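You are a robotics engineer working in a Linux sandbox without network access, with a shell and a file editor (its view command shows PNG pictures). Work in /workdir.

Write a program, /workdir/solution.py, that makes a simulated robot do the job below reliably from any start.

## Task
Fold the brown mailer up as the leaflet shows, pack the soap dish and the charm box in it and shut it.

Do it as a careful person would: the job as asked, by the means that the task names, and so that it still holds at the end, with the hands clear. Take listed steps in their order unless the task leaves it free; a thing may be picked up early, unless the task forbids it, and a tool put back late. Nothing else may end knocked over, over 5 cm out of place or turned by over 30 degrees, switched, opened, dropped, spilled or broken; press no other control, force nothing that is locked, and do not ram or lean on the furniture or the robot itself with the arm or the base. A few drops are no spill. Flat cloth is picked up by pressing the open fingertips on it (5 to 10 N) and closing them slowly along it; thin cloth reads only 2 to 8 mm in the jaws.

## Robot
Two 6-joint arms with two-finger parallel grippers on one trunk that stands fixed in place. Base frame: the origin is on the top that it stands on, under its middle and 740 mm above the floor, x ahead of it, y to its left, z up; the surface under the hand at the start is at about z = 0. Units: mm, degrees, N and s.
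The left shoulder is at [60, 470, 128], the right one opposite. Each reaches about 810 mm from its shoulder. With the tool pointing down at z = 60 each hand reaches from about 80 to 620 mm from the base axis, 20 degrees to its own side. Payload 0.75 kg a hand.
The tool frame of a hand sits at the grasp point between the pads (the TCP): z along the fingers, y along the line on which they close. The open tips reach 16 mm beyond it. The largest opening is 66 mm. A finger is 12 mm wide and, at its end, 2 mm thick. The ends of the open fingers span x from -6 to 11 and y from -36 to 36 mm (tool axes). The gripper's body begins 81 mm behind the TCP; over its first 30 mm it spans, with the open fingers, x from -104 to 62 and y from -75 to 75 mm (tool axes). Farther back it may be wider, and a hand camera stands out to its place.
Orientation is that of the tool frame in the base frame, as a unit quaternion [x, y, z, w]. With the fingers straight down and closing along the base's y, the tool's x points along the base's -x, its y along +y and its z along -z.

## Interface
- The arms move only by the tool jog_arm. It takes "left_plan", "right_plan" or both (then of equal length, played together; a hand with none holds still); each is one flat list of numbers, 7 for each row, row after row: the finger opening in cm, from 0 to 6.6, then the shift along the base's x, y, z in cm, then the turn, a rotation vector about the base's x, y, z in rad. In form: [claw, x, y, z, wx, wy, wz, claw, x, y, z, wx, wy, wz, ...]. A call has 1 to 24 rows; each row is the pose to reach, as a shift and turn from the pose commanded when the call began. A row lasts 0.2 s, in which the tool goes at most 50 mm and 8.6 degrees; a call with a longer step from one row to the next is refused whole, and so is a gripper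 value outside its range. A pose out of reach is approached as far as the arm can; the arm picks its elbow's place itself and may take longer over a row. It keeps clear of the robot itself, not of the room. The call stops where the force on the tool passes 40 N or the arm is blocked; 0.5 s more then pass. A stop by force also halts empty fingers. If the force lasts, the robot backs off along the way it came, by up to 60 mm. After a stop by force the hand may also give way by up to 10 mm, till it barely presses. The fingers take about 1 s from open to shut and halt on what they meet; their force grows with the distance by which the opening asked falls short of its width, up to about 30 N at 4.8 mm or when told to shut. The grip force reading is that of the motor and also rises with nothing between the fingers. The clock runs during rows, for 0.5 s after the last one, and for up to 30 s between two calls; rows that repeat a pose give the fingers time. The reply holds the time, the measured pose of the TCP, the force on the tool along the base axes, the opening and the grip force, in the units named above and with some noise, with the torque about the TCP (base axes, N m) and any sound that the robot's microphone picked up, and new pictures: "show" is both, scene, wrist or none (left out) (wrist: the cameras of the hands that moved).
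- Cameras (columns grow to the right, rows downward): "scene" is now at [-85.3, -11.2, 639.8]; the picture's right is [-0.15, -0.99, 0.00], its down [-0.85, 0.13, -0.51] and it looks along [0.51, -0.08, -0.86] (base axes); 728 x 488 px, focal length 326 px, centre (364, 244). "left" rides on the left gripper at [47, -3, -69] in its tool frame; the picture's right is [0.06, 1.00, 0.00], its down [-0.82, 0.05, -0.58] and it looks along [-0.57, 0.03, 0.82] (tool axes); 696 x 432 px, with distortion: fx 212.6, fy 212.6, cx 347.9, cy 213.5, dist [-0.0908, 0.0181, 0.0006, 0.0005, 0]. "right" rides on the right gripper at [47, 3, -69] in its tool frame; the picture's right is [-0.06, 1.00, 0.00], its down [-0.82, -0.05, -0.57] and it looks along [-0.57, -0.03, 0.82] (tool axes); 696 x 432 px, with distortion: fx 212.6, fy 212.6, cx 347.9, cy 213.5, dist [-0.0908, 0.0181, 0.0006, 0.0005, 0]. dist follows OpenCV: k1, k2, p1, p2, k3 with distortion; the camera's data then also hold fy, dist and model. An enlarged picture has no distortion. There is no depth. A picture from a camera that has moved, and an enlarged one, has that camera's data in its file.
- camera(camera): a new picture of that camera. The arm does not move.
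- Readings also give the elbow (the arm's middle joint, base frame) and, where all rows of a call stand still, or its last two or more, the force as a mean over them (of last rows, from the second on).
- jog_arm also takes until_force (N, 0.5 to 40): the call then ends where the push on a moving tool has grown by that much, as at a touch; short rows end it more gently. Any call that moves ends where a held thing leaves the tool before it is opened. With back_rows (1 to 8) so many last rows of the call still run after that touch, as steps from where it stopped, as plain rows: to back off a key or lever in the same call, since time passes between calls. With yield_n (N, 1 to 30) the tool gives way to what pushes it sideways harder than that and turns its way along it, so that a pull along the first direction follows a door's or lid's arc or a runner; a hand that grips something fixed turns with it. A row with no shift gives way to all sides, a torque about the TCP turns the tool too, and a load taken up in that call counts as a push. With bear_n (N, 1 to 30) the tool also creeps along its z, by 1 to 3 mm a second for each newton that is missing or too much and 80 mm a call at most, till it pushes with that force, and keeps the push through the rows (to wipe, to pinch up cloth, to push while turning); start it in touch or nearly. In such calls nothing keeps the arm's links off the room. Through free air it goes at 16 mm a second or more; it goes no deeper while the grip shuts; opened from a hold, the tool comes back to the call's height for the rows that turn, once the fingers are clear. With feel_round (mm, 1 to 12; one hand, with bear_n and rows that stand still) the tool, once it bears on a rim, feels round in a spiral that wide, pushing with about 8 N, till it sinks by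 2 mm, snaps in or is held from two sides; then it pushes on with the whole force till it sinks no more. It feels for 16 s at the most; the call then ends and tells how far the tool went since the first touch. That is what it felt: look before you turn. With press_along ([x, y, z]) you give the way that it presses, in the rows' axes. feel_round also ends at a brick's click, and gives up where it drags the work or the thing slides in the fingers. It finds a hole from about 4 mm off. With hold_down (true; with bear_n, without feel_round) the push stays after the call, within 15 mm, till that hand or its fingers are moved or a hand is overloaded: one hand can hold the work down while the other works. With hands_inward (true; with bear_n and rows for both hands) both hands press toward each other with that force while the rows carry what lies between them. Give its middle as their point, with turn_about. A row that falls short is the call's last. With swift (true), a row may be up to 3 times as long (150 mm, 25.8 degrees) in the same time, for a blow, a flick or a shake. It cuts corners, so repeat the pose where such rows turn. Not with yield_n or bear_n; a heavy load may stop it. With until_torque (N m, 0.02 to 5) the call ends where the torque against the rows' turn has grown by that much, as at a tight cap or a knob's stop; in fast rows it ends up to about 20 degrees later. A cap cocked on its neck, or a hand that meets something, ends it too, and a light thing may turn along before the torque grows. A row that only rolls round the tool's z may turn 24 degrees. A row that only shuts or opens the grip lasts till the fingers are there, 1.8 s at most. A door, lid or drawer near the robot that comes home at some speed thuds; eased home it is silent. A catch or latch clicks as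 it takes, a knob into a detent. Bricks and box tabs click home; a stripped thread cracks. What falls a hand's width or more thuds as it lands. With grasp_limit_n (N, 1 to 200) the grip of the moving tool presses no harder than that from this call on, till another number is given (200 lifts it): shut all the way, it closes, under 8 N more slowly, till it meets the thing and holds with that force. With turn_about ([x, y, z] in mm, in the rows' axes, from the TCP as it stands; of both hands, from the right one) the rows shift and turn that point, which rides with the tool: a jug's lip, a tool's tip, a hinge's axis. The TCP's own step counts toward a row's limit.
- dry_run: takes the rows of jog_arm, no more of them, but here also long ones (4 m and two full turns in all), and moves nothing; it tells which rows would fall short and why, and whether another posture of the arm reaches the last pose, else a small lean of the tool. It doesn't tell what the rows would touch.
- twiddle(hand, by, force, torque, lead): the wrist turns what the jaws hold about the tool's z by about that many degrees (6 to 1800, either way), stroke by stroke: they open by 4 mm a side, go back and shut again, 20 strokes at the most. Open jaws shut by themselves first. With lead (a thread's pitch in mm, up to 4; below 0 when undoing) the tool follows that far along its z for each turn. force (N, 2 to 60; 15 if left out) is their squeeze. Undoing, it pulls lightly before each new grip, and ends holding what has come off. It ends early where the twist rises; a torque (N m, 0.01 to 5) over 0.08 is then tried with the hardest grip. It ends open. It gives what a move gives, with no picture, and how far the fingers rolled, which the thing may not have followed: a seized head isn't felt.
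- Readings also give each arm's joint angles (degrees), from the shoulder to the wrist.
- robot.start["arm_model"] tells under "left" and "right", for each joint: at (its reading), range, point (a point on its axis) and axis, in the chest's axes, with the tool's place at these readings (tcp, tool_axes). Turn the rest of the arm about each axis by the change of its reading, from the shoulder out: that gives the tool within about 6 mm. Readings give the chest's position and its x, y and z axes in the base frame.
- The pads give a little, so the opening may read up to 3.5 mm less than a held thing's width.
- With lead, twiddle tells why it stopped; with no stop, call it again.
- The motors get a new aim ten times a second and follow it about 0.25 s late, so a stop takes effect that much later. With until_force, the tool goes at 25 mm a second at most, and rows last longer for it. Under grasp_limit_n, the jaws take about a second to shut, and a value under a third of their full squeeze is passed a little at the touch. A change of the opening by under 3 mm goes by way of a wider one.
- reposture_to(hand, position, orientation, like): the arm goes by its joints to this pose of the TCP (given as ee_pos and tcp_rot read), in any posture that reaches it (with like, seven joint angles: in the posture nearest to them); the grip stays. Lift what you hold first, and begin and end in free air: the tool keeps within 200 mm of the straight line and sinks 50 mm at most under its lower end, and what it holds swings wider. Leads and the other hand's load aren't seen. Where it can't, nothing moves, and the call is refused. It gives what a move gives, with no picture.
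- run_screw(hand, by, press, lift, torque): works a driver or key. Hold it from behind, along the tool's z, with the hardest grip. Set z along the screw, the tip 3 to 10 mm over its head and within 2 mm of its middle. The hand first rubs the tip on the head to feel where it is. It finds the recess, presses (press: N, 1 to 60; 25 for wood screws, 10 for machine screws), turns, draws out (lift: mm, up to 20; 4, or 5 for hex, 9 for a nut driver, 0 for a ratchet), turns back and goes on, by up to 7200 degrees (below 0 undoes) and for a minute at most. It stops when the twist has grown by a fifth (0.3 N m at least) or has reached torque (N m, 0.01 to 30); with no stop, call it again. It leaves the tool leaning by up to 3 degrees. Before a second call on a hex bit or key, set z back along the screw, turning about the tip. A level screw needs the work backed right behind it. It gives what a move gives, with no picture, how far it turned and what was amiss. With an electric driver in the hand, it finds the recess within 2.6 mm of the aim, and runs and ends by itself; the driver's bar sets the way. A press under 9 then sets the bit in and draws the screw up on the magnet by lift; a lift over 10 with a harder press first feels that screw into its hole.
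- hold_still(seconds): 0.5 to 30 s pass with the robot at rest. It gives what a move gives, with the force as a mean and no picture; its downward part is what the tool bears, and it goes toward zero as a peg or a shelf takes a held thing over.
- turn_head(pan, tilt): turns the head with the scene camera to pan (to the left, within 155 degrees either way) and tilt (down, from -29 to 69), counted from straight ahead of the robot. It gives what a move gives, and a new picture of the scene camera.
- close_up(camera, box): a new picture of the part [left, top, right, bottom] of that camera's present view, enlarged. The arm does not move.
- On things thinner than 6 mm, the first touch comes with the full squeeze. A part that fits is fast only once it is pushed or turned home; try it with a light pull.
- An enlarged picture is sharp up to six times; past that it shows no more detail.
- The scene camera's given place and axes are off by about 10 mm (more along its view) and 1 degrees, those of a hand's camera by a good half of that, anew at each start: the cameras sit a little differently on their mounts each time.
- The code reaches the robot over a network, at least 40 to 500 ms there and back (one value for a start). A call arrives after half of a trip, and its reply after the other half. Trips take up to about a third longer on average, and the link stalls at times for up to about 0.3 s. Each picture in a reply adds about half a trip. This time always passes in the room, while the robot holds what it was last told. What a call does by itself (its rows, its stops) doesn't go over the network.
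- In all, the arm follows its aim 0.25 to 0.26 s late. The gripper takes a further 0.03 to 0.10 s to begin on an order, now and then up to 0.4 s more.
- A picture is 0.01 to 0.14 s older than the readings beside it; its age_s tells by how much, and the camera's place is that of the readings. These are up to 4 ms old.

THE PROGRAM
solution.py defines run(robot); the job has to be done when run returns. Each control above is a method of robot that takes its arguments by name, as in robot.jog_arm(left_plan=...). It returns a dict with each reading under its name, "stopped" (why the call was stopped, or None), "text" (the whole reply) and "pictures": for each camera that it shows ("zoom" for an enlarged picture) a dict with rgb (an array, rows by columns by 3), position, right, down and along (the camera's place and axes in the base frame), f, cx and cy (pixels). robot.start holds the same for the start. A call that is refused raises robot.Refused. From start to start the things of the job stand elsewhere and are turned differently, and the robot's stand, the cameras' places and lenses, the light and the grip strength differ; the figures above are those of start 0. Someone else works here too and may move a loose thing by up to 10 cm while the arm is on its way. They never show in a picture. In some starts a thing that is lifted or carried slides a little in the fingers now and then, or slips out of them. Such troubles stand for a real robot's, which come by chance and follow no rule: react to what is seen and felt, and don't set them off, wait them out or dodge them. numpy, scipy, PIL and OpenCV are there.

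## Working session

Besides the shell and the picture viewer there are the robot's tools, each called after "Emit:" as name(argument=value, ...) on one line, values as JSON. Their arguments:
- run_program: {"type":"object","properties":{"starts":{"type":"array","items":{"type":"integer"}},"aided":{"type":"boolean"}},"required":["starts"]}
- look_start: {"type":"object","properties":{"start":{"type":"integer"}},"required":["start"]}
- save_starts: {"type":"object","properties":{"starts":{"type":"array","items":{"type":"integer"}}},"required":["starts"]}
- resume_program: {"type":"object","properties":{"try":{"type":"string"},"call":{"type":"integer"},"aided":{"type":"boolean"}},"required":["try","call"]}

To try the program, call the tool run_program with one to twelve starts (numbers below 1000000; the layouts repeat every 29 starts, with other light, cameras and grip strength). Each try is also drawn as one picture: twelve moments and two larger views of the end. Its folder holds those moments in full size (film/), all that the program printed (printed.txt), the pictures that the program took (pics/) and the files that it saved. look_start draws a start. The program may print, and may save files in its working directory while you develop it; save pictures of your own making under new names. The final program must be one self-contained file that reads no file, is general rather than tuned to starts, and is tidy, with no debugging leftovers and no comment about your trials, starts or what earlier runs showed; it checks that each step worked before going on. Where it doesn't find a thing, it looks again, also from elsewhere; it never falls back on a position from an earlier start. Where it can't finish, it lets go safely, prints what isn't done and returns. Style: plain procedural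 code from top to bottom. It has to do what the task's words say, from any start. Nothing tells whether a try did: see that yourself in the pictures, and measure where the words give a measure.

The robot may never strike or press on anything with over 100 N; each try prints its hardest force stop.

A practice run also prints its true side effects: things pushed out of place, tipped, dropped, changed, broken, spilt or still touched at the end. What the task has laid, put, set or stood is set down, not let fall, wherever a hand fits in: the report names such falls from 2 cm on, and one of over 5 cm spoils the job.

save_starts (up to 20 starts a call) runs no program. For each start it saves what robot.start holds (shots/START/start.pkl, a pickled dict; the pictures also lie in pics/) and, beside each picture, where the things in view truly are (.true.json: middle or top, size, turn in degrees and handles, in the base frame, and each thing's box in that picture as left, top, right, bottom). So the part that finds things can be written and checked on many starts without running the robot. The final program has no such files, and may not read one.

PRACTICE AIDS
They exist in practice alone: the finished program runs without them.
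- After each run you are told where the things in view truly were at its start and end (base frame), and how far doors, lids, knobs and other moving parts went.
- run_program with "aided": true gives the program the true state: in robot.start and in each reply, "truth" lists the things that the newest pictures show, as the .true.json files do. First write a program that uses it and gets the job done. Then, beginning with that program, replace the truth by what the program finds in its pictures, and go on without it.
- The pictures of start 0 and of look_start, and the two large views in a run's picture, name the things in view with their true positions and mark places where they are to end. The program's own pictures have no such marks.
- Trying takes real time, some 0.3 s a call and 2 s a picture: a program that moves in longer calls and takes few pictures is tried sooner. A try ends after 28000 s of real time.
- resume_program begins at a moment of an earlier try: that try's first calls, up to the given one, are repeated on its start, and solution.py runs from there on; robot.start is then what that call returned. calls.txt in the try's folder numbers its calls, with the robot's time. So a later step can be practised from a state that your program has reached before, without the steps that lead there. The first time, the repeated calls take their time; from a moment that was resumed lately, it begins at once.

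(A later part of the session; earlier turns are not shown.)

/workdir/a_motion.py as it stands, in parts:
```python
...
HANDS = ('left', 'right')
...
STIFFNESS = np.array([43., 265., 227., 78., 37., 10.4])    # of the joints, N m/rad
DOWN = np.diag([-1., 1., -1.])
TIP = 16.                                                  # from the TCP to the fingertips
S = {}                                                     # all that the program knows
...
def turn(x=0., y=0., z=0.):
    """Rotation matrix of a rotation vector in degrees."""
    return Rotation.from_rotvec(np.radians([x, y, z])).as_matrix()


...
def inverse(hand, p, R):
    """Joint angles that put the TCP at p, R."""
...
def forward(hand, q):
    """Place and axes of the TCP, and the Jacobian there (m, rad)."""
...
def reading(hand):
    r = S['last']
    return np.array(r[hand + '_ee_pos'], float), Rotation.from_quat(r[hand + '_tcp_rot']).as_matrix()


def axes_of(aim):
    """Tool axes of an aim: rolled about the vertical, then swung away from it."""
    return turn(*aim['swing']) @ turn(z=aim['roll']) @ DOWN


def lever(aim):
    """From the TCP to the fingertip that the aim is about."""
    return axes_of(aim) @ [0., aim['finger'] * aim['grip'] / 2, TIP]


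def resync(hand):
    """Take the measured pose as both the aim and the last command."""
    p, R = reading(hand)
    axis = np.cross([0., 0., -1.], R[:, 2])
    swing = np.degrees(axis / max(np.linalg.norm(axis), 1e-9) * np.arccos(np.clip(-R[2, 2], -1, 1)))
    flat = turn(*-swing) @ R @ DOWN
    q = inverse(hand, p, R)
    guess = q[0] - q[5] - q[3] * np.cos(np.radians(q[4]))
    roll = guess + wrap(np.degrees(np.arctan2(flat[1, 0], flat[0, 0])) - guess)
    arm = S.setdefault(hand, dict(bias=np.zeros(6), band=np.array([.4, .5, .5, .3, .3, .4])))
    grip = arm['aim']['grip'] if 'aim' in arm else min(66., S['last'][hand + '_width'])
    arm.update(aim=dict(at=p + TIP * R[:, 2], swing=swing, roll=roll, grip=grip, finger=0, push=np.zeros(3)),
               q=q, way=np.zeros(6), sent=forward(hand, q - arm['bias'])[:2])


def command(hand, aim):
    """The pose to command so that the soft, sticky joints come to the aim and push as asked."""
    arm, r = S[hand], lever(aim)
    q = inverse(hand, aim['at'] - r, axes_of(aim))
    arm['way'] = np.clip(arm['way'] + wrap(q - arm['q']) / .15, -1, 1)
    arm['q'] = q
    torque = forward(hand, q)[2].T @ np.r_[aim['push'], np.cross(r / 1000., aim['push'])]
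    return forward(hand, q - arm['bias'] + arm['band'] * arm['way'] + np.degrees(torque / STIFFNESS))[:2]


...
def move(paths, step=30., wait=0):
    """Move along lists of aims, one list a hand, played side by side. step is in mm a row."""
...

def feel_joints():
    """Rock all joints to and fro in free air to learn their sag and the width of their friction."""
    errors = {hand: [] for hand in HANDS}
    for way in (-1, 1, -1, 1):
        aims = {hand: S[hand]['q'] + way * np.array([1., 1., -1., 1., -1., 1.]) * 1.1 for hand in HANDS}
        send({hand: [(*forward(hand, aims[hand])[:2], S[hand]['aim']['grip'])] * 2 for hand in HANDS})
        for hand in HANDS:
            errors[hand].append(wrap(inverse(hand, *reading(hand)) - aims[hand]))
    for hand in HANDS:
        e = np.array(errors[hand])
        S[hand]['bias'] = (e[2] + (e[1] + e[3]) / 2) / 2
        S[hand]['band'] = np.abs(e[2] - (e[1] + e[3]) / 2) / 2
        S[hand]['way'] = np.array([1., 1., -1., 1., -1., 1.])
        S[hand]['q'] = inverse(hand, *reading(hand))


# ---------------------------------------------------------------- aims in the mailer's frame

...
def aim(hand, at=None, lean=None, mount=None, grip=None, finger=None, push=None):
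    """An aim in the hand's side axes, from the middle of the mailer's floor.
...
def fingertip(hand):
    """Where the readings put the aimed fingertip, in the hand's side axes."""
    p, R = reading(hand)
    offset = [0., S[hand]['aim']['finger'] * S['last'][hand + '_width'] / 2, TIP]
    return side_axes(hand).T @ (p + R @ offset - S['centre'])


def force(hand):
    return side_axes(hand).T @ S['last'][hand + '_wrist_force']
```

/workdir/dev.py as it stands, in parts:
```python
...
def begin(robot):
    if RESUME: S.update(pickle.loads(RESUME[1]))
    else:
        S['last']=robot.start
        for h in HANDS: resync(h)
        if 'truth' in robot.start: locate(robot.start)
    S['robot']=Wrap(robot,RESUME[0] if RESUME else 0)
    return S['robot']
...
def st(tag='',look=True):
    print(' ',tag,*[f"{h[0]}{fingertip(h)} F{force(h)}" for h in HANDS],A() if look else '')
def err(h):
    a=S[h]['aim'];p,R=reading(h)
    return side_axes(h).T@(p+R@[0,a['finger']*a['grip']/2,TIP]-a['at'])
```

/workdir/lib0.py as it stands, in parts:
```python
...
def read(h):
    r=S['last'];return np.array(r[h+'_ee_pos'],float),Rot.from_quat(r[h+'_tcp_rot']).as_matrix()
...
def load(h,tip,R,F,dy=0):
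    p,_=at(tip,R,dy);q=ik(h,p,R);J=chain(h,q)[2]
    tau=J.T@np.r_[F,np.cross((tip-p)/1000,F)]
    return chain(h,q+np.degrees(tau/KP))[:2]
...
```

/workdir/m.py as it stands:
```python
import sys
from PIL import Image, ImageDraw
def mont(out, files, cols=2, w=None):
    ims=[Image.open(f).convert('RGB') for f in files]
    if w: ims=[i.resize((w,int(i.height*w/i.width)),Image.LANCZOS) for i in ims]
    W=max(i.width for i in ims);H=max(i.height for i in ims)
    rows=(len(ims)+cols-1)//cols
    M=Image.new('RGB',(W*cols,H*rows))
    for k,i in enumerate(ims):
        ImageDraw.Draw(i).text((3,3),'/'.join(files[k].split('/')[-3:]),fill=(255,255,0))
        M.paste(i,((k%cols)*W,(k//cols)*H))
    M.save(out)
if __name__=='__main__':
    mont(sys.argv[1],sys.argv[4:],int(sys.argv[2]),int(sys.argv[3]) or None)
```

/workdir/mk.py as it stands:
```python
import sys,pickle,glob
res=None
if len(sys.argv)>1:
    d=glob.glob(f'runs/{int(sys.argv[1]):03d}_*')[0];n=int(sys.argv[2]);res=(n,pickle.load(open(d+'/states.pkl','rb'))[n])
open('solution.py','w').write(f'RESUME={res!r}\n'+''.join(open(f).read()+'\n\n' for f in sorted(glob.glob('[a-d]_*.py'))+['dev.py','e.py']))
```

Emit:
run_program(starts=[28,16], aided=true)

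```text
start 28: the program ran to its end; ended at 61 s after 26 calls; force stops 0; side effects: none; picture: runs/024_start28/film.png
truly, at the start (base frame, mm): brown mailer middle [178.0, -16.0, 2.0], turned 91.0 degrees; soap dish middle [198.0, 345.0, 9.0], turned 22.0 degrees; brown mailer inside top [174.0, -16.0, 3.0], turned 91.0 degrees; charm box middle [119.0, -292.0, 9.0], turned -164.0 degrees; brown mailer left front ear middle [264.0, -124.0, 2.0], turned to -0.0 degrees (shut 90.0, open 0.0); brown mailer right front ear middle [261.0, 95.0, 2.0], turned to -0.0 degrees (shut 90.0, open 0.0); brown mailer left inner wall middle [181.0, -199.0, 2.0], turned to 0.0 degrees (shut 90.0, open 0.0); brown mailer right wall top middle [176.0, 135.0, 2.0], turned to 0.0 degrees (shut 90.0, open 0.0); brown mailer right inner wall middle [175.0, 167.0, 2.0], turned to 0.0 degrees (shut 90.0, open 0.0); brown mailer left wall top middle [180.0, -167.0, 2.0], turned to 0.0 degrees (shut 90.0, open 0.0); brown mailer right outer wall middle [176.0, 102.0, 2.0], turned to -0.0 degrees (shut 90.0, open 0.0); brown mailer left outer wall middle [180.0, -134.0, 2.0], turned to -0.0 degrees (shut 90.0, open 0.0); brown mailer front wall middle [264.0, -15.0, 2.0], turned to 0.0 degrees (shut 90.0, open 0.0); brown mailer right back ear middle [92.0, 93.0, 2.0], turned to 0.0 degrees (shut 90.0, open 0.0); brown mailer left back ear middle [95.0, -127.0, 2.0], turned to 0.0 degrees (shut 90.0, open 0.0); brown mailer back wall middle [92.0, -17.0, 2.0], turned to -0.0 degrees (shut 90.0, open 0.0)
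truly, at the end (base frame, mm): brown mailer middle [178.0, -16.0, 2.0], turned 91.0 degrees; soap dish middle [198.0, 345.0, 9.0], turned 22.0 degrees; brown mailer inside top [174.0, -16.0, 3.0], turned 91.0 degrees; charm box middle [119.0, -292.0, 9.0], turned -164.0 degrees; brown mailer right back ear middle [92.0, 93.0, 2.0], turned to 0.0 degrees (shut 90.0, open 0.0); brown mailer right wall top middle [176.0, 135.0, 2.0], turned to 0.0 degrees (shut 90.0, open 0.0); brown mailer right inner wall middle [175.0, 167.0, 2.0], turned to 0.0 degrees (shut 90.0, open 0.0); brown mailer left wall top middle [180.0, -167.0, 2.0], turned to 0.0 degrees (shut 90.0, open 0.0); brown mailer left inner wall middle [181.0, -199.0, 2.0], turned to 0.0 degrees (shut 90.0, open 0.0); brown mailer right outer wall middle [176.0, 102.0, 2.0], turned to -0.0 degrees (shut 90.0, open 0.0); brown mailer left outer wall middle [180.0, -134.0, 2.0], turned to -0.0 degrees (shut 90.0, open 0.0); brown mailer left front ear middle [264.0, -124.0, 2.0], turned to -0.0 degrees (shut 90.0, open 0.0); brown mailer right lid wing middle [5.0, 80.0, 2.0], turned to 0.0 degrees (shut 90.0, open 0.0); brown mailer left back ear middle [95.0, -127.0, 2.0], turned to 0.0 degrees (shut 90.0, open 0.0); brown mailer right front ear middle [261.0, 95.0, 2.0], turned to -0.0 degrees (shut 90.0, open 0.0); brown mailer back wall middle [92.0, -17.0, 2.0], turned to -0.0 degrees (shut 90.0, open 0.0)
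truly, parts that move: brown mailer left front ear turns from 90 (shut) to 0 (open) degrees: -0 at the start, -0 to -0 on the way, -0 at the end; brown mailer right front ear turns from 90 (shut) to 0 (open) degrees: -0 at the start, -0 to -0 on the way, -0 at the end; brown mailer left inner wall turns from 90 (shut) to 0 (open) degrees: 0 at the start, 0 to 0 on the way, 0 at the end; brown mailer right wall top turns from 90 (shut) to 0 (open) degrees: 0 at the start, 0 to 0 on the way, 0 at the end; brown mailer right inner wall turns from 90 (shut) to 0 (open) degrees: 0 at the start, 0 to 0 on the way, 0 at the end; brown mailer left wall top turns from 90 (shut) to 0 (open) degrees: 0 at the start, 0 to 0 on the way, 0 at the end; brown mailer right outer wall turns from 90 (shut) to 0 (open) degrees: -0 at the start, -0 to -0 on the way, -0 at the end; brown mailer left outer wall turns from 90 (shut) to 0 (open) degrees: -0 at the start, -0 to -0 on the way, -0 at the end
left [ 0.73 -0.11 -0.13 -1.55  1.48  1.51] [0.23 0.42 0.39 0.14 0.23 0.36]
right [-0.71 -0.03 -0.19  1.55  1.38 -1.69] [0.32 0.31 0.54 0.1  0.07 0.49]
[ 2.8 -1.6  0.6] [-0.9 -0.1  2.5] [ 3.4  0.5 -1. ] [-1.4  0.8  1.5] [2.8 0.3 0.1] [-0.6 -0.3  2.2]
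[ 2.3 11.  -4.2] [ 3.  -1.2 -0.2] [ 0.6 12.8 -3.3] [ 2.   0.7 -1.1] [ 5.5  8.2 -4.6] [ 3.9  0.2 -0.1]
   | left hand out of reach, approached as far as the arm can: row 15 (row 15: joint 6 at its end (1 is at the shoulder); short by 4.0 mm and 6.0 degrees)
[0. 0. 0.] [0. 0. 0.] [ 1.2 -2.9 -0.6] [ 1.3  0.1 -0.7] [ 2.2 -4.2 -1.1] [ 2.8  0.7 -0.9]
[-0.  -3.2 -2.7] [-2.9 -1.2  1.8] [ 0.3 -3.1 -2.4] [-2.6 -1.7  1.4] [ 0.4 -3.9 -1.2] [-1.2 -0.4  1.9]
[-2.2 -3.7  0.5] [-0.2 -0.8  3.1] [-2.4 -3.2  0.6] [-0.4 -1.2  2.5] [-2.7 -4.   0.8] [-0.  -0.7  3.1]
[ 0.2 -1.3 -4.4] [ 2.4 -2.5  0.8] [ 0.  -2.5 -3.6] [ 2.3 -1.8 -0.6] [ 0.8 -3.8 -3.7] [ 2.7 -1.   0.5]
[-0.6 -4.9 -0.4] [-2.9 -0.6  1.8] [-1.6 -4.6 -0.9] [-3.7 -1.2  6. ] [ 0.1 -4.6 -0.8] [-1.  -0.7  3.5]

start 16: the program ran to its end; ended at 60 s after 26 calls; force stops 0; side effects: none; picture: runs/024_start16/film.png
truly, at the start (base frame, mm): brown mailer middle [215.0, -18.0, 2.0], turned 88.0 degrees; soap dish middle [146.0, 312.0, 9.0], turned -58.0 degrees; brown mailer inside top [211.0, -18.0, 3.0], turned 88.0 degrees; charm box middle [223.0, -353.0, 9.0], turned 34.0 degrees; brown mailer right front ear middle [303.0, 89.0, 2.0], turned to -0.0 degrees (shut 90.0, open 0.0); brown mailer right outer wall middle [219.0, 100.0, 2.0], turned to -0.0 degrees (shut 90.0, open 0.0); brown mailer right wall top middle [219.0, 132.0, 2.0], turned to 0.0 degrees (shut 90.0, open 0.0); brown mailer right inner wall middle [220.0, 165.0, 2.0], turned to 0.0 degrees (shut 90.0, open 0.0); brown mailer front wall middle [301.0, -21.0, 2.0], turned to 0.0 degrees (shut 90.0, open 0.0); brown mailer left front ear middle [296.0, -131.0, 2.0], turned to -0.0 degrees (shut 90.0, open 0.0); brown mailer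 right back ear middle [134.0, 94.0, 2.0], turned to 0.0 degrees (shut 90.0, open 0.0); brown mailer left wall top middle [211.0, -169.0, 2.0], turned to 0.0 degrees (shut 90.0, open 0.0); brown mailer left outer wall middle [212.0, -136.0, 2.0], turned to -0.0 degrees (shut 90.0, open 0.0); brown mailer left inner wall middle [210.0, -201.0, 2.0], turned to 0.0 degrees (shut 90.0, open 0.0); brown mailer back wall middle [129.0, -16.0, 2.0], turned to -0.0 degrees (shut 90.0, open 0.0); brown mailer left back ear middle [127.0, -126.0, 2.0], turned to 0.0 degrees (shut 90.0, open 0.0)
truly, at the end (base frame, mm): brown mailer middle [215.0, -18.0, 2.0], turned 88.0 degrees; soap dish middle [146.0, 312.0, 9.0], turned -58.0 degrees; brown mailer inside top [211.0, -18.0, 3.0], turned 88.0 degrees; charm box middle [223.0, -353.0, 9.0], turned 34.0 degrees; brown mailer right inner wall middle [220.0, 165.0, 2.0], turned to 0.0 degrees (shut 90.0, open 0.0); brown mailer right wall top middle [219.0, 132.0, 2.0], turned to 0.0 degrees (shut 90.0, open 0.0); brown mailer left wall top middle [211.0, -169.0, 2.0], turned to 0.0 degrees (shut 90.0, open 0.0); brown mailer left inner wall middle [210.0, -201.0, 2.0], turned to 0.0 degrees (shut 90.0, open 0.0); brown mailer right back ear middle [134.0, 94.0, 2.0], turned to 0.0 degrees (shut 90.0, open 0.0); brown mailer left outer wall middle [212.0, -136.0, 2.0], turned to -0.0 degrees (shut 90.0, open 0.0); brown mailer right outer wall middle [219.0, 100.0, 2.0], turned to -0.0 degrees (shut 90.0, open 0.0); brown mailer left front ear middle [296.0, -131.0, 2.0], turned to -0.0 degrees (shut 90.0, open 0.0); brown mailer left back ear middle [127.0, -126.0, 2.0], turned to 0.0 degrees (shut 90.0, open 0.0); brown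 mailer right lid wing middle [47.0, 85.0, 2.0], turned to 0.0 degrees (shut 90.0, open 0.0); brown mailer right front ear middle [303.0, 89.0, 2.0], turned to -0.0 degrees (shut 90.0, open 0.0); brown mailer back wall middle [129.0, -16.0, 2.0], turned to -0.0 degrees (shut 90.0, open 0.0)
truly, parts that move: brown mailer right front ear turns from 90 (shut) to 0 (open) degrees: -0 at the start, -0 to -0 on the way, -0 at the end; brown mailer right outer wall turns from 90 (shut) to 0 (open) degrees: -0 at the start, -0 to -0 on the way, -0 at the end; brown mailer right wall top turns from 90 (shut) to 0 (open) degrees: 0 at the start, 0 to 0 on the way, 0 at the end; brown mailer right inner wall turns from 90 (shut) to 0 (open) degrees: 0 at the start, 0 to 0 on the way, 0 at the end; brown mailer front wall turns from 90 (shut) to 0 (open) degrees: 0 at the start, 0 to 0 on the way, 0 at the end; brown mailer left front ear turns from 90 (shut) to 0 (open) degrees: -0 at the start, -0 to -0 on the way, -0 at the end; brown mailer right back ear turns from 90 (shut) to 0 (open) degrees: 0 at the start, 0 to 0 on the way, 0 at the end; brown mailer left wall top turns from 90 (shut) to 0 (open) degrees: 0 at the start, 0 to 0 on the way, 0 at the end
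left [ 0.74  0.03 -0.39 -1.52  1.97  1.32] [0.26 0.39 0.3  0.21 0.3  0.31]
right [-0.86  0.21 -0.15  1.58  1.35 -1.71] [0.36 0.41 0.42 0.1  0.25 0.38]
[ 2.5 -1.   2.2] [-1.  -0.4  3.1] [3.9 1.  1. ] [-0.7  1.6  2.3] [ 4.1 -1.9  2.4] [-1.4 -0.2  3. ]
[ 7.3  3.5 -2. ] [ 3.8  1.5 -1.1] [ 7.8  2.2 -2. ] [ 4.5  2.3 -2.6] [ 6.4  5.4 -0.8] [ 3.2  0.4 -0.3]
[ 3.4  2.8 -1.2] [ 3.4  1.7 -0.9] [2.6 0.9 0.4] [ 4.   0.5 -0.9] [ 2.2 -0.4  0.7] [ 3.8  1.2 -0.6]
[ 1.8 -1.4  0.3] [-0.4  4.   1.1] [ 4.9  1.  -0.5] [-0.4  2.   0.8] [ 2.  -1.4  1.2] [-0.9  2.4  2.8]
[-0.8  1.   1.9] [-0.1  2.1  4.5] [-1.3  0.   2.1] [1.2 3.1 1.5] [-3.5  1.1  4. ] [0.8 1.3 4. ]
[ 2.   2.7 -2.9] [ 5.1  1.7 -0.4] [ 0.7  0.5 -2.2] [ 4.7  2.2 -1.6] [ 1.2  0.2 -2.3] [ 3.7  0.5 -0.1]
[ 1.4 -3.1  0.7] [-1.5  0.8  2.3] [-0.  -1.8  1.1] [-1.9  0.   3.3] [ 0.9 -1.7  3.3] [-1.3  1.5  3.1]
```

```bash
cd /workdir && cat > fit3.py <<'E'
exec(open('a_motion.py').read())
import pickle
from scipy.optimize import least_squares
np.set_printoptions(precision=2,suppress=True,linewidth=200)
log=pickle.load(open('runs/019_start28/log.pkl','rb'));start=pickle.load(open('shots/28/start.pkl','rb'))
def grav(h,q):
    p,R,J=forward(h,q);F=np.array([0,0,-1.]);out=[]
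    out.append(J.T@np.r_[F,np.cross(-.1*R[:,2],F)])
    t=J.T@np.r_[F,np.cross(-.1998*R[:,2],F)];out.append(t)
    e=turn(y=q[1])@[.05955,0,.3];out.append(np.array([0,e[0],0,0,0,0]))
    return np.degrees(np.array(out)/STIFFNESS)
for h in HANDS:
    p0=np.array(start[h+'_ee_pos']);R0=Rotation.from_quat(start[h+'_tcp_rot']).as_matrix()
    Q=np.array([inverse(h,np.array(r[h+'_ee_pos']),Rotation.from_quat(r[h+'_tcp_rot']).as_matrix()) for c,r in log[:32]])
    G=np.array([grav(h,q) for q in Q])
    def res(x,free):
        QC=np.array([inverse(h,c[h]['p']+x[:3],c[h]['R']@R0.T@turn(*x[3:6]*free)@DOWN) for c,r in log[:32]])
        E=Q-QC;D=np.vstack([QC[:1]-inverse(h,p0,R0),np.diff(QC,axis=0)]);out=[];e=np.zeros(6)
        for k in range(32):
            e=np.clip(e-D[k],-abs(x[6:12]),abs(x[6:12]));out.append(E[k]-e-x[12:15]@G[k])
        return (np.array(out)*[1,1,1,.3,.5,.2]).ravel()
    for free in(0,1):
        s=least_squares(res,np.r_[np.zeros(6),np.ones(6)*.4,np.zeros(3)],loss='soft_l1',f_scale=.2,args=(free,))
        print(h,'offset',s.x[:6],'band',s.x[6:12],'mass',s.x[12:],'rms',res(s.x,free).reshape(-1,6).std(0),'sag',s.x[12:]@G[0],s.x[12:]@G[5])
E
python3 fit3.py
```

```text
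left offset [ -0.09   0.28   7.44 -25.25  77.99  10.55] band [0.2  0.4  0.43 0.03 0.13 0.24] mass [4.85 2.25 3.47] rms [0.14 0.23 0.15 0.06 0.1  0.06] sag [ 0.    0.55  0.43  0.15 -0.13  0.  ] [ 0.    0.37  0.5   0.1   0.04 -0.  ]
left offset [-0.18  0.24  7.51 -0.02  0.01 -0.2 ] band [0.2  0.4  0.43 0.03 0.13 0.26] mass [4.53 2.77 2.83] rms [0.14 0.23 0.15 0.06 0.1  0.06] sag [ 0.    0.56  0.44  0.14 -0.12  0.  ] [ 0.    0.39  0.51  0.1   0.04 -0.  ]
right offset [ 0.58  0.28  7.44  2.74 31.42 38.74] band [ 0.28  0.33  0.47  0.18 -0.09  0.34] mass [ 6.26 -0.22  3.65] rms [0.17 0.28 0.25 0.06 0.1  0.07] sag [0.   0.3  0.47 0.01 0.53 0.  ] [0.   0.45 0.42 0.09 0.09 0.  ]
right offset [ 0.53  0.05  7.25 -0.03  0.1   0.48] band [0.28 0.33 0.47 0.17 0.08 0.32] mass [5.41 0.55 3.37] rms [0.16 0.28 0.24 0.06 0.1  0.06] sag [0.   0.29 0.45 0.01 0.45 0.  ] [0.   0.44 0.41 0.08 0.08 0.  ]
```

```bash
cd /workdir && python3 - <<'E'
s=open('a_motion.py').read()
s=s.replace("DOWN = np.diag","SAG = np.array([0., .43, .45, 0., .1, 0.])                 # of the joints under their own weight, degrees\nSTICK = np.array([.28, .48, .48, .12, .15, .33])           # how far friction keeps them behind, degrees\nDOWN = np.diag")
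s=s.replace("arm = S.setdefault(hand, dict(bias=np.zeros(6), band=np.array([.4, .5, .5, .3, .3, .4])))","arm = S.setdefault(hand, {})")
s=s.replace("q - arm['bias'])[:2])","q - SAG)[:2])").replace("q - arm['bias'] + arm['band'] * arm['way']","q - SAG + STICK * arm['way']")
i=s.index('def feel_joints');j=s.index('# ---------------------------------------------------------------- aims')
s=s[:i]+s[j:]
open('a_motion.py','w').write(s)
s=open('dev.py').read()
s=s.replace("for h in HANDS: resync(h)","for h in HANDS: resync(h);S[h]['sent']=(reading(h)[0]+[0,0,7.4],DOWN)")
s+='''
def show_q(h,**k):
    a={**S[h]['aim'],**aim(h,**k)};q=inverse(h,a['at']-lever(a),axes_of(a));print('   q',h,q)
'''
open('dev.py','w').write(s)
E
cat > e.py <<'E'
def run(robot):
    robot=begin(robot)
    h,o='left','right'
    move({h:[aim(h,(115,122,80),(22,25),0,66,1),aim(h,(114,122,15))],o:[aim(o,(-35,-20,70),(42,-10),0,0,0),aim(o,(-35,-20,15))]});print(err(h),err(o))
    move({h:[aim(h,(112,121,0),push=(0,0,-2))],o:[aim(o,(-35,-20,1),push=(0,0,-14))]},step=4);st()
    def mv(th,N,T,dz=0):
        a=np.radians(th);u=np.array([0,np.cos(a),np.sin(a)]);t=np.array([0,-np.sin(a),np.cos(a)]);F=-N*u+T*t+[-.25*N*max(0,np.cos(a)),0,0]
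        al=np.interp(th,[0,30,90,140],[25,25,-20,-20])
        move({h:[aim(h,[97,56.5,dz]+56*u,(22,al),push=F)],o:[aim(o,push=[0,0,-14]+F*[.6,-.6,0])]},step=5);st(th)
    mv(0,8,-1)
    for th in(20,40,60,80,100,115,130):mv(th,8,2)
E
python3 mk.py
```

```text
(no output)
```

Emit:
run_program(starts=[28], aided=true)

```text
start 28: the program ran to its end; ended at 24 s after 20 calls; force stops 0; side effects: mailer is still touched; picture: runs/025_start28/film.png
truly, at the start (base frame, mm): brown mailer middle [178.0, -16.0, 2.0], turned 91.0 degrees; soap dish middle [198.0, 345.0, 9.0], turned 22.0 degrees; brown mailer inside top [174.0, -16.0, 3.0], turned 91.0 degrees; charm box middle [119.0, -292.0, 9.0], turned -164.0 degrees; brown mailer left front ear middle [264.0, -124.0, 2.0], turned to -0.0 degrees (shut 90.0, open 0.0); brown mailer right front ear middle [261.0, 95.0, 2.0], turned to -0.0 degrees (shut 90.0, open 0.0); brown mailer left inner wall middle [181.0, -199.0, 2.0], turned to 0.0 degrees (shut 90.0, open 0.0); brown mailer right wall top middle [176.0, 135.0, 2.0], turned to 0.0 degrees (shut 90.0, open 0.0); brown mailer right inner wall middle [175.0, 167.0, 2.0], turned to 0.0 degrees (shut 90.0, open 0.0); brown mailer left wall top middle [180.0, -167.0, 2.0], turned to 0.0 degrees (shut 90.0, open 0.0); brown mailer right outer wall middle [176.0, 102.0, 2.0], turned to -0.0 degrees (shut 90.0, open 0.0); brown mailer left outer wall middle [180.0, -134.0, 2.0], turned to -0.0 degrees (shut 90.0, open 0.0); brown mailer front wall middle [264.0, -15.0, 2.0], turned to 0.0 degrees (shut 90.0, open 0.0); brown mailer right back ear middle [92.0, 93.0, 2.0], turned to 0.0 degrees (shut 90.0, open 0.0); brown mailer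 left back ear middle [95.0, -127.0, 2.0], turned to 0.0 degrees (shut 90.0, open 0.0); brown mailer back wall middle [92.0, -17.0, 2.0], turned to -0.0 degrees (shut 90.0, open 0.0)
truly, at the end (base frame, mm): brown mailer middle [181.0, -13.0, 2.0], turned 92.0 degrees; soap dish middle [198.0, 345.0, 9.0], turned 22.0 degrees; brown mailer inside top [177.0, -13.0, 3.0], turned 92.0 degrees; charm box middle [119.0, -292.0, 9.0], turned -164.0 degrees; brown mailer right outer wall middle [178.0, 105.0, 2.0], turned to 0.2 degrees (shut 90.0, open 0.0); brown mailer right wall top middle [177.0, 138.0, 2.0], turned to 0.0 degrees (shut 90.0, open 0.0); brown mailer front wall middle [267.0, -11.0, 2.0], turned to 0.5 degrees (shut 90.0, open 0.0); brown mailer right back ear middle [93.0, 95.0, 2.0], turned to 0.7 degrees (shut 90.0, open 0.0); brown mailer right inner wall middle [176.0, 170.0, 2.0], turned to -0.0 degrees (shut 90.0, open 0.0); brown mailer right front ear middle [263.0, 99.0, 2.0], turned to 0.2 degrees (shut 90.0, open 0.0); brown mailer back wall middle [95.0, -15.0, 2.0], turned to 0.0 degrees (shut 90.0, open 0.0); brown mailer left outer wall middle [184.0, -131.0, 2.0], turned to 0.5 degrees (shut 90.0, open 0.0); brown mailer left front ear middle [269.0, -120.0, 2.0], turned to 0.0 degrees (shut 90.0, open 0.0); brown mailer left back ear middle [99.0, -125.0, 2.0], turned to 0.1 degrees (shut 90.0, open 0.0); brown mailer right lid wing middle [7.0, 81.0, 2.0], turned to 1.3 degrees (shut 90.0, open 0.0); brown mailer left wall top middle [185.0, -164.0, 2.0], turned to -0.1 degrees (shut 90.0, open 0.0)
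truly, parts that move: brown mailer left front ear turns from 90 (shut) to 0 (open) degrees: -0 at the start, -0 to -0 on the way, 0 at the end; brown mailer right front ear turns from 90 (shut) to 0 (open) degrees: -0 at the start, -0 to 0.2 on the way, 0.2 at the end; brown mailer left inner wall turns from 90 (shut) to 0 (open) degrees: 0 at the start, 0 to 0 on the way, 0 at the end; brown mailer right wall top turns from 90 (shut) to 0 (open) degrees: 0 at the start, 0 to 0 on the way, 0 at the end; brown mailer right inner wall turns from 90 (shut) to 0 (open) degrees: 0 at the start, 0 to 0 on the way, -0 at the end; brown mailer left wall top turns from 90 (shut) to 0 (open) degrees: 0 at the start, -0.1 to 0 on the way, -0.1 at the end; brown mailer right outer wall turns from 90 (shut) to 0 (open) degrees: -0 at the start, -0 to 0.2 on the way, 0.2 at the end; brown mailer left outer wall turns from 90 (shut) to 0 (open) degrees: -0 at the start, -0 to 0.8 on the way, 0.5 at the end
[ 1.4  1.3 -1.1] [ 1.7  0.4 -3.5]
   l[112.  123.    5.9] F[10.7  1.8 20.1] r[-34.2 -21.5   3.8] F[10.   0.4 23.9]  [(181, -14, 2, 93.0, 0)]
  0 l[95.  98.6  5. ] F[ 0.5  1.5 -0.3] r[-34.6 -21.2   3.6] F[-0.1 -5.7 14. ]  [(181, -13, 2, 93.0, 0)]
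  20 l[102.8  73.   16.5] F[-0.  -1.5 -1.9] r[-35.9 -19.2   3.6] F[ 4.3 -8.4 22. ]  [(179, -12, 2, 92.0, 0)]
  40 l[102.7  69.3  31.7] F[-0.9 -0.3 -1.6] r[-36.  -18.9   3.6] F[ 3.9 -7.9 20.6]  [(179, -12, 2, 92.0, 0)]
  60 l[103.4  63.   41.5] F[ 1.2  1.2 -0.5] r[-36.1 -18.8   3.6] F[ 3.  -5.7 22.2]  [(179, -12, 2, 92.0, 0)]
  80 l[101.7  51.7  47. ] F[0.5 0.5 0.6] r[-36.  -18.7   3.7] F[ 4.6 -1.2 23.1]  [(179, -12, 2, 92.0, 0)]
  100 l[102.   42.9  45.6] F[2.8 1.4 0.3] r[-36.1 -18.7   3.8] F[ 3.7  2.  23.3]  [(179, -12, 2, 92.0, 0)]
  115 l[104.   39.   43.6] F[10.2  4.2  5.1] r[-36.1 -18.9   3.8] F[ 2.8  2.7 20. ]  [(179, -12, 2, 92.0, 0)]
  130 l[103.2  32.2  42. ] F[20.1  4.9 12.3] r[-34.6 -21.5   3.9] F[14.5  6.1 23.8]  [(181, -13, 2, 92.0, 0)]
```

```bash
cd /workdir && cat > e.py <<'E'
def zoom(P,w=120):
    c=S['robot'].camera(camera='scene')['pictures']['scene'];d=np.asarray(P,float)-c['position'];z=d@c['along']
    u,v=c['cx']+c['f']*(d@c['right'])/z,c['cy']+c['f']*(d@c['down'])/z
    return S['robot'].close_up(camera='scene',box=[int(u-w/2),int(v-w/3),int(u+w/2),int(v+w/3)])
def run(robot):
    robot=begin(robot)
    h,o='left','right'
    move({h:[aim(h,(115,122,80),(22,25),0,66,1),aim(h,(114,122,15))],o:[aim(o,(-35,-20,70),(42,-10),0,0,0),aim(o,(-35,-20,15))]});print(err(h),err(o))
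    move({o:[aim(o,(-35,-20,5),push=(0,0,-10))]},step=4);st()
    for P in((160,122),(135,122),(125,122),(112,121),(110,90)):
        move({h:[aim(h,push=(0,0,0)),aim(h,(*P,15))]})
        for z in(7,4,1,-2):
            move({h:[aim(h,(*P,z))]},step=3);print(P,z,fingertip(h),force(h))
            if force(h)[2]>8:break
        robot.camera(camera='left')
        move({h:[aim(h,(*P,15))]})
E
python3 mk.py
```

```text
(no output)
```

Emit:
run_program(starts=[28], aided=true)

```text
start 28: the program ran to its end; ended at 34 s after 31 calls; force stops 0; side effects: mailer is still touched; picture: runs/026_start28/film.png
truly, at the start (base frame, mm): brown mailer middle [178.0, -16.0, 2.0], turned 91.0 degrees; soap dish middle [198.0, 345.0, 9.0], turned 22.0 degrees; brown mailer inside top [174.0, -16.0, 3.0], turned 91.0 degrees; charm box middle [119.0, -292.0, 9.0], turned -164.0 degrees; brown mailer left front ear middle [264.0, -124.0, 2.0], turned to -0.0 degrees (shut 90.0, open 0.0); brown mailer right front ear middle [261.0, 95.0, 2.0], turned to -0.0 degrees (shut 90.0, open 0.0); brown mailer left inner wall middle [181.0, -199.0, 2.0], turned to 0.0 degrees (shut 90.0, open 0.0); brown mailer right wall top middle [176.0, 135.0, 2.0], turned to 0.0 degrees (shut 90.0, open 0.0); brown mailer right inner wall middle [175.0, 167.0, 2.0], turned to 0.0 degrees (shut 90.0, open 0.0); brown mailer left wall top middle [180.0, -167.0, 2.0], turned to 0.0 degrees (shut 90.0, open 0.0); brown mailer right outer wall middle [176.0, 102.0, 2.0], turned to -0.0 degrees (shut 90.0, open 0.0); brown mailer left outer wall middle [180.0, -134.0, 2.0], turned to -0.0 degrees (shut 90.0, open 0.0); brown mailer front wall middle [264.0, -15.0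, 2.0], turned to 0.0 degrees (shut 90.0, open 0.0); brown mailer right back ear middle [92.0, 93.0, 2.0], turned to 0.0 degrees (shut 90.0, open 0.0); brown mailer left back ear middle [95.0, -127.0, 2.0], turned to 0.0 degrees (shut 90.0, open 0.0); brown mailer back wall middle [92.0, -17.0, 2.0], turned to -0.0 degrees (shut 90.0, open 0.0)
truly, at the end (base frame, mm): brown mailer middle [178.0, -13.0, 2.0], turned 91.0 degrees; soap dish middle [198.0, 345.0, 9.0], turned 22.0 degrees; brown mailer inside top [174.0, -14.0, 3.0], turned 91.0 degrees; charm box middle [119.0, -292.0, 9.0], turned -164.0 degrees; brown mailer right back ear middle [92.0, 95.0, 2.0], turned to 0.0 degrees (shut 90.0, open 0.0); brown mailer front wall middle [264.0, -12.0, 2.0], turned to 0.1 degrees (shut 90.0, open 0.0); brown mailer right lid wing middle [5.0, 82.0, 2.0], turned to 0.0 degrees (shut 90.0, open 0.0); brown mailer right outer wall middle [176.0, 104.0, 2.0], turned to 0.0 degrees (shut 90.0, open 0.0); brown mailer right wall top middle [176.0, 137.0, 2.0], turned to -0.0 degrees (shut 90.0, open 0.0); brown mailer right front ear middle [261.0, 98.0, 2.0], turned to 0.0 degrees (shut 90.0, open 0.0); brown mailer back wall middle [92.0, -15.0, 2.0], turned to -0.0 degrees (shut 90.0, open 0.0); brown mailer right inner wall middle [175.0, 170.0, 2.0], turned to -0.0 degrees (shut 90.0, open 0.0); brown mailer lid middle [8.0, -16.0, 2.0], turned to 0.1 degrees (shut 90.0, open 0.0); brown mailer left outer wall middle [180.0, -131.0, 2.0], turned to 0.2 degrees (shut 90.0, open 0.0); brown mailer left front ear middle [265.0, -122.0, 2.0], turned to 0.0 degrees (shut 90.0, open 0.0); brown mailer left back ear middle [95.0, -125.0, 2.0], turned to 0.3 degrees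 (shut 90.0, open 0.0)
truly, parts that move: brown mailer left front ear turns from 90 (shut) to 0 (open) degrees: -0 at the start, -0 to -0 on the way, 0 at the end; brown mailer right front ear turns from 90 (shut) to 0 (open) degrees: -0 at the start, -0 to -0 on the way, 0 at the end; brown mailer left inner wall turns from 90 (shut) to 0 (open) degrees: 0 at the start, 0 to 0 on the way, 0 at the end; brown mailer right wall top turns from 90 (shut) to 0 (open) degrees: 0 at the start, 0 to 0 on the way, -0 at the end; brown mailer right inner wall turns from 90 (shut) to 0 (open) degrees: 0 at the start, 0 to 0 on the way, -0 at the end; brown mailer left wall top turns from 90 (shut) to 0 (open) degrees: 0 at the start, 0 to 0 on the way, 0 at the end; brown mailer right outer wall turns from 90 (shut) to 0 (open) degrees: -0 at the start, -0 to -0 on the way, 0 at the end; brown mailer left outer wall turns from 90 (shut) to 0 (open) degrees: -0 at the start, -0 to 0.2 on the way, 0.2 at the end
[ 1.4  1.9 -0.9] [ 1.5  0.5 -3.2]
   l[115.4 124.   13.2] F[-0.7  0.4  0.9] r[-32.8 -20.5   4. ] F[ 6.9  0.9 18. ]  [(178, -14, 2, 91.0, 0)]
(160, 122) 7 [161.4 122.5   5. ] [0.  0.4 1.1]
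(160, 122) 4 [161.3 122.1   4. ] [3.7 0.1 9.1]
(135, 122) 7 [136.5 119.7   6.1] [-0.2  1.1  1.1]
(135, 122) 4 [136.  119.6   4.1] [3.  0.1 5.5]
(135, 122) 1 [136.  119.5   4.1] [ 8.6  1.  17. ]
(125, 122) 7 [125.5 121.1   5.9] [-0.6  0.3  1.3]
(125, 122) 4 [125.9 121.    3.7] [4.  1.5 7.2]
(125, 122) 1 [125.8 120.9   3.7] [11.1  0.4 15.8]
(112, 121) 7 [112.2 119.7   6.6] [0.2 0.6 2.5]
(112, 121) 4 [112.3 119.3   6.2] [5.7 0.9 9.8]
(110, 90) 7 [110.9  89.1   6.3] [3.4 1.1 5.9]
(110, 90) 4 [110.5  88.8   6.1] [ 7.   1.6 11.6]
```

```bash
cd /workdir && ls runs/026_start28/pics/*left.png && python3 m.py v/a.png 2 0 $(ls runs/026_start28/pics/*left.png | tail -4)
```

```text
runs/026_start28/pics/000_left.png
runs/026_start28/pics/009_left.png
runs/026_start28/pics/016_left.png
runs/026_start28/pics/023_left.png
runs/026_start28/pics/029_left.png
runs/026_start28/pics/035_left.png
```

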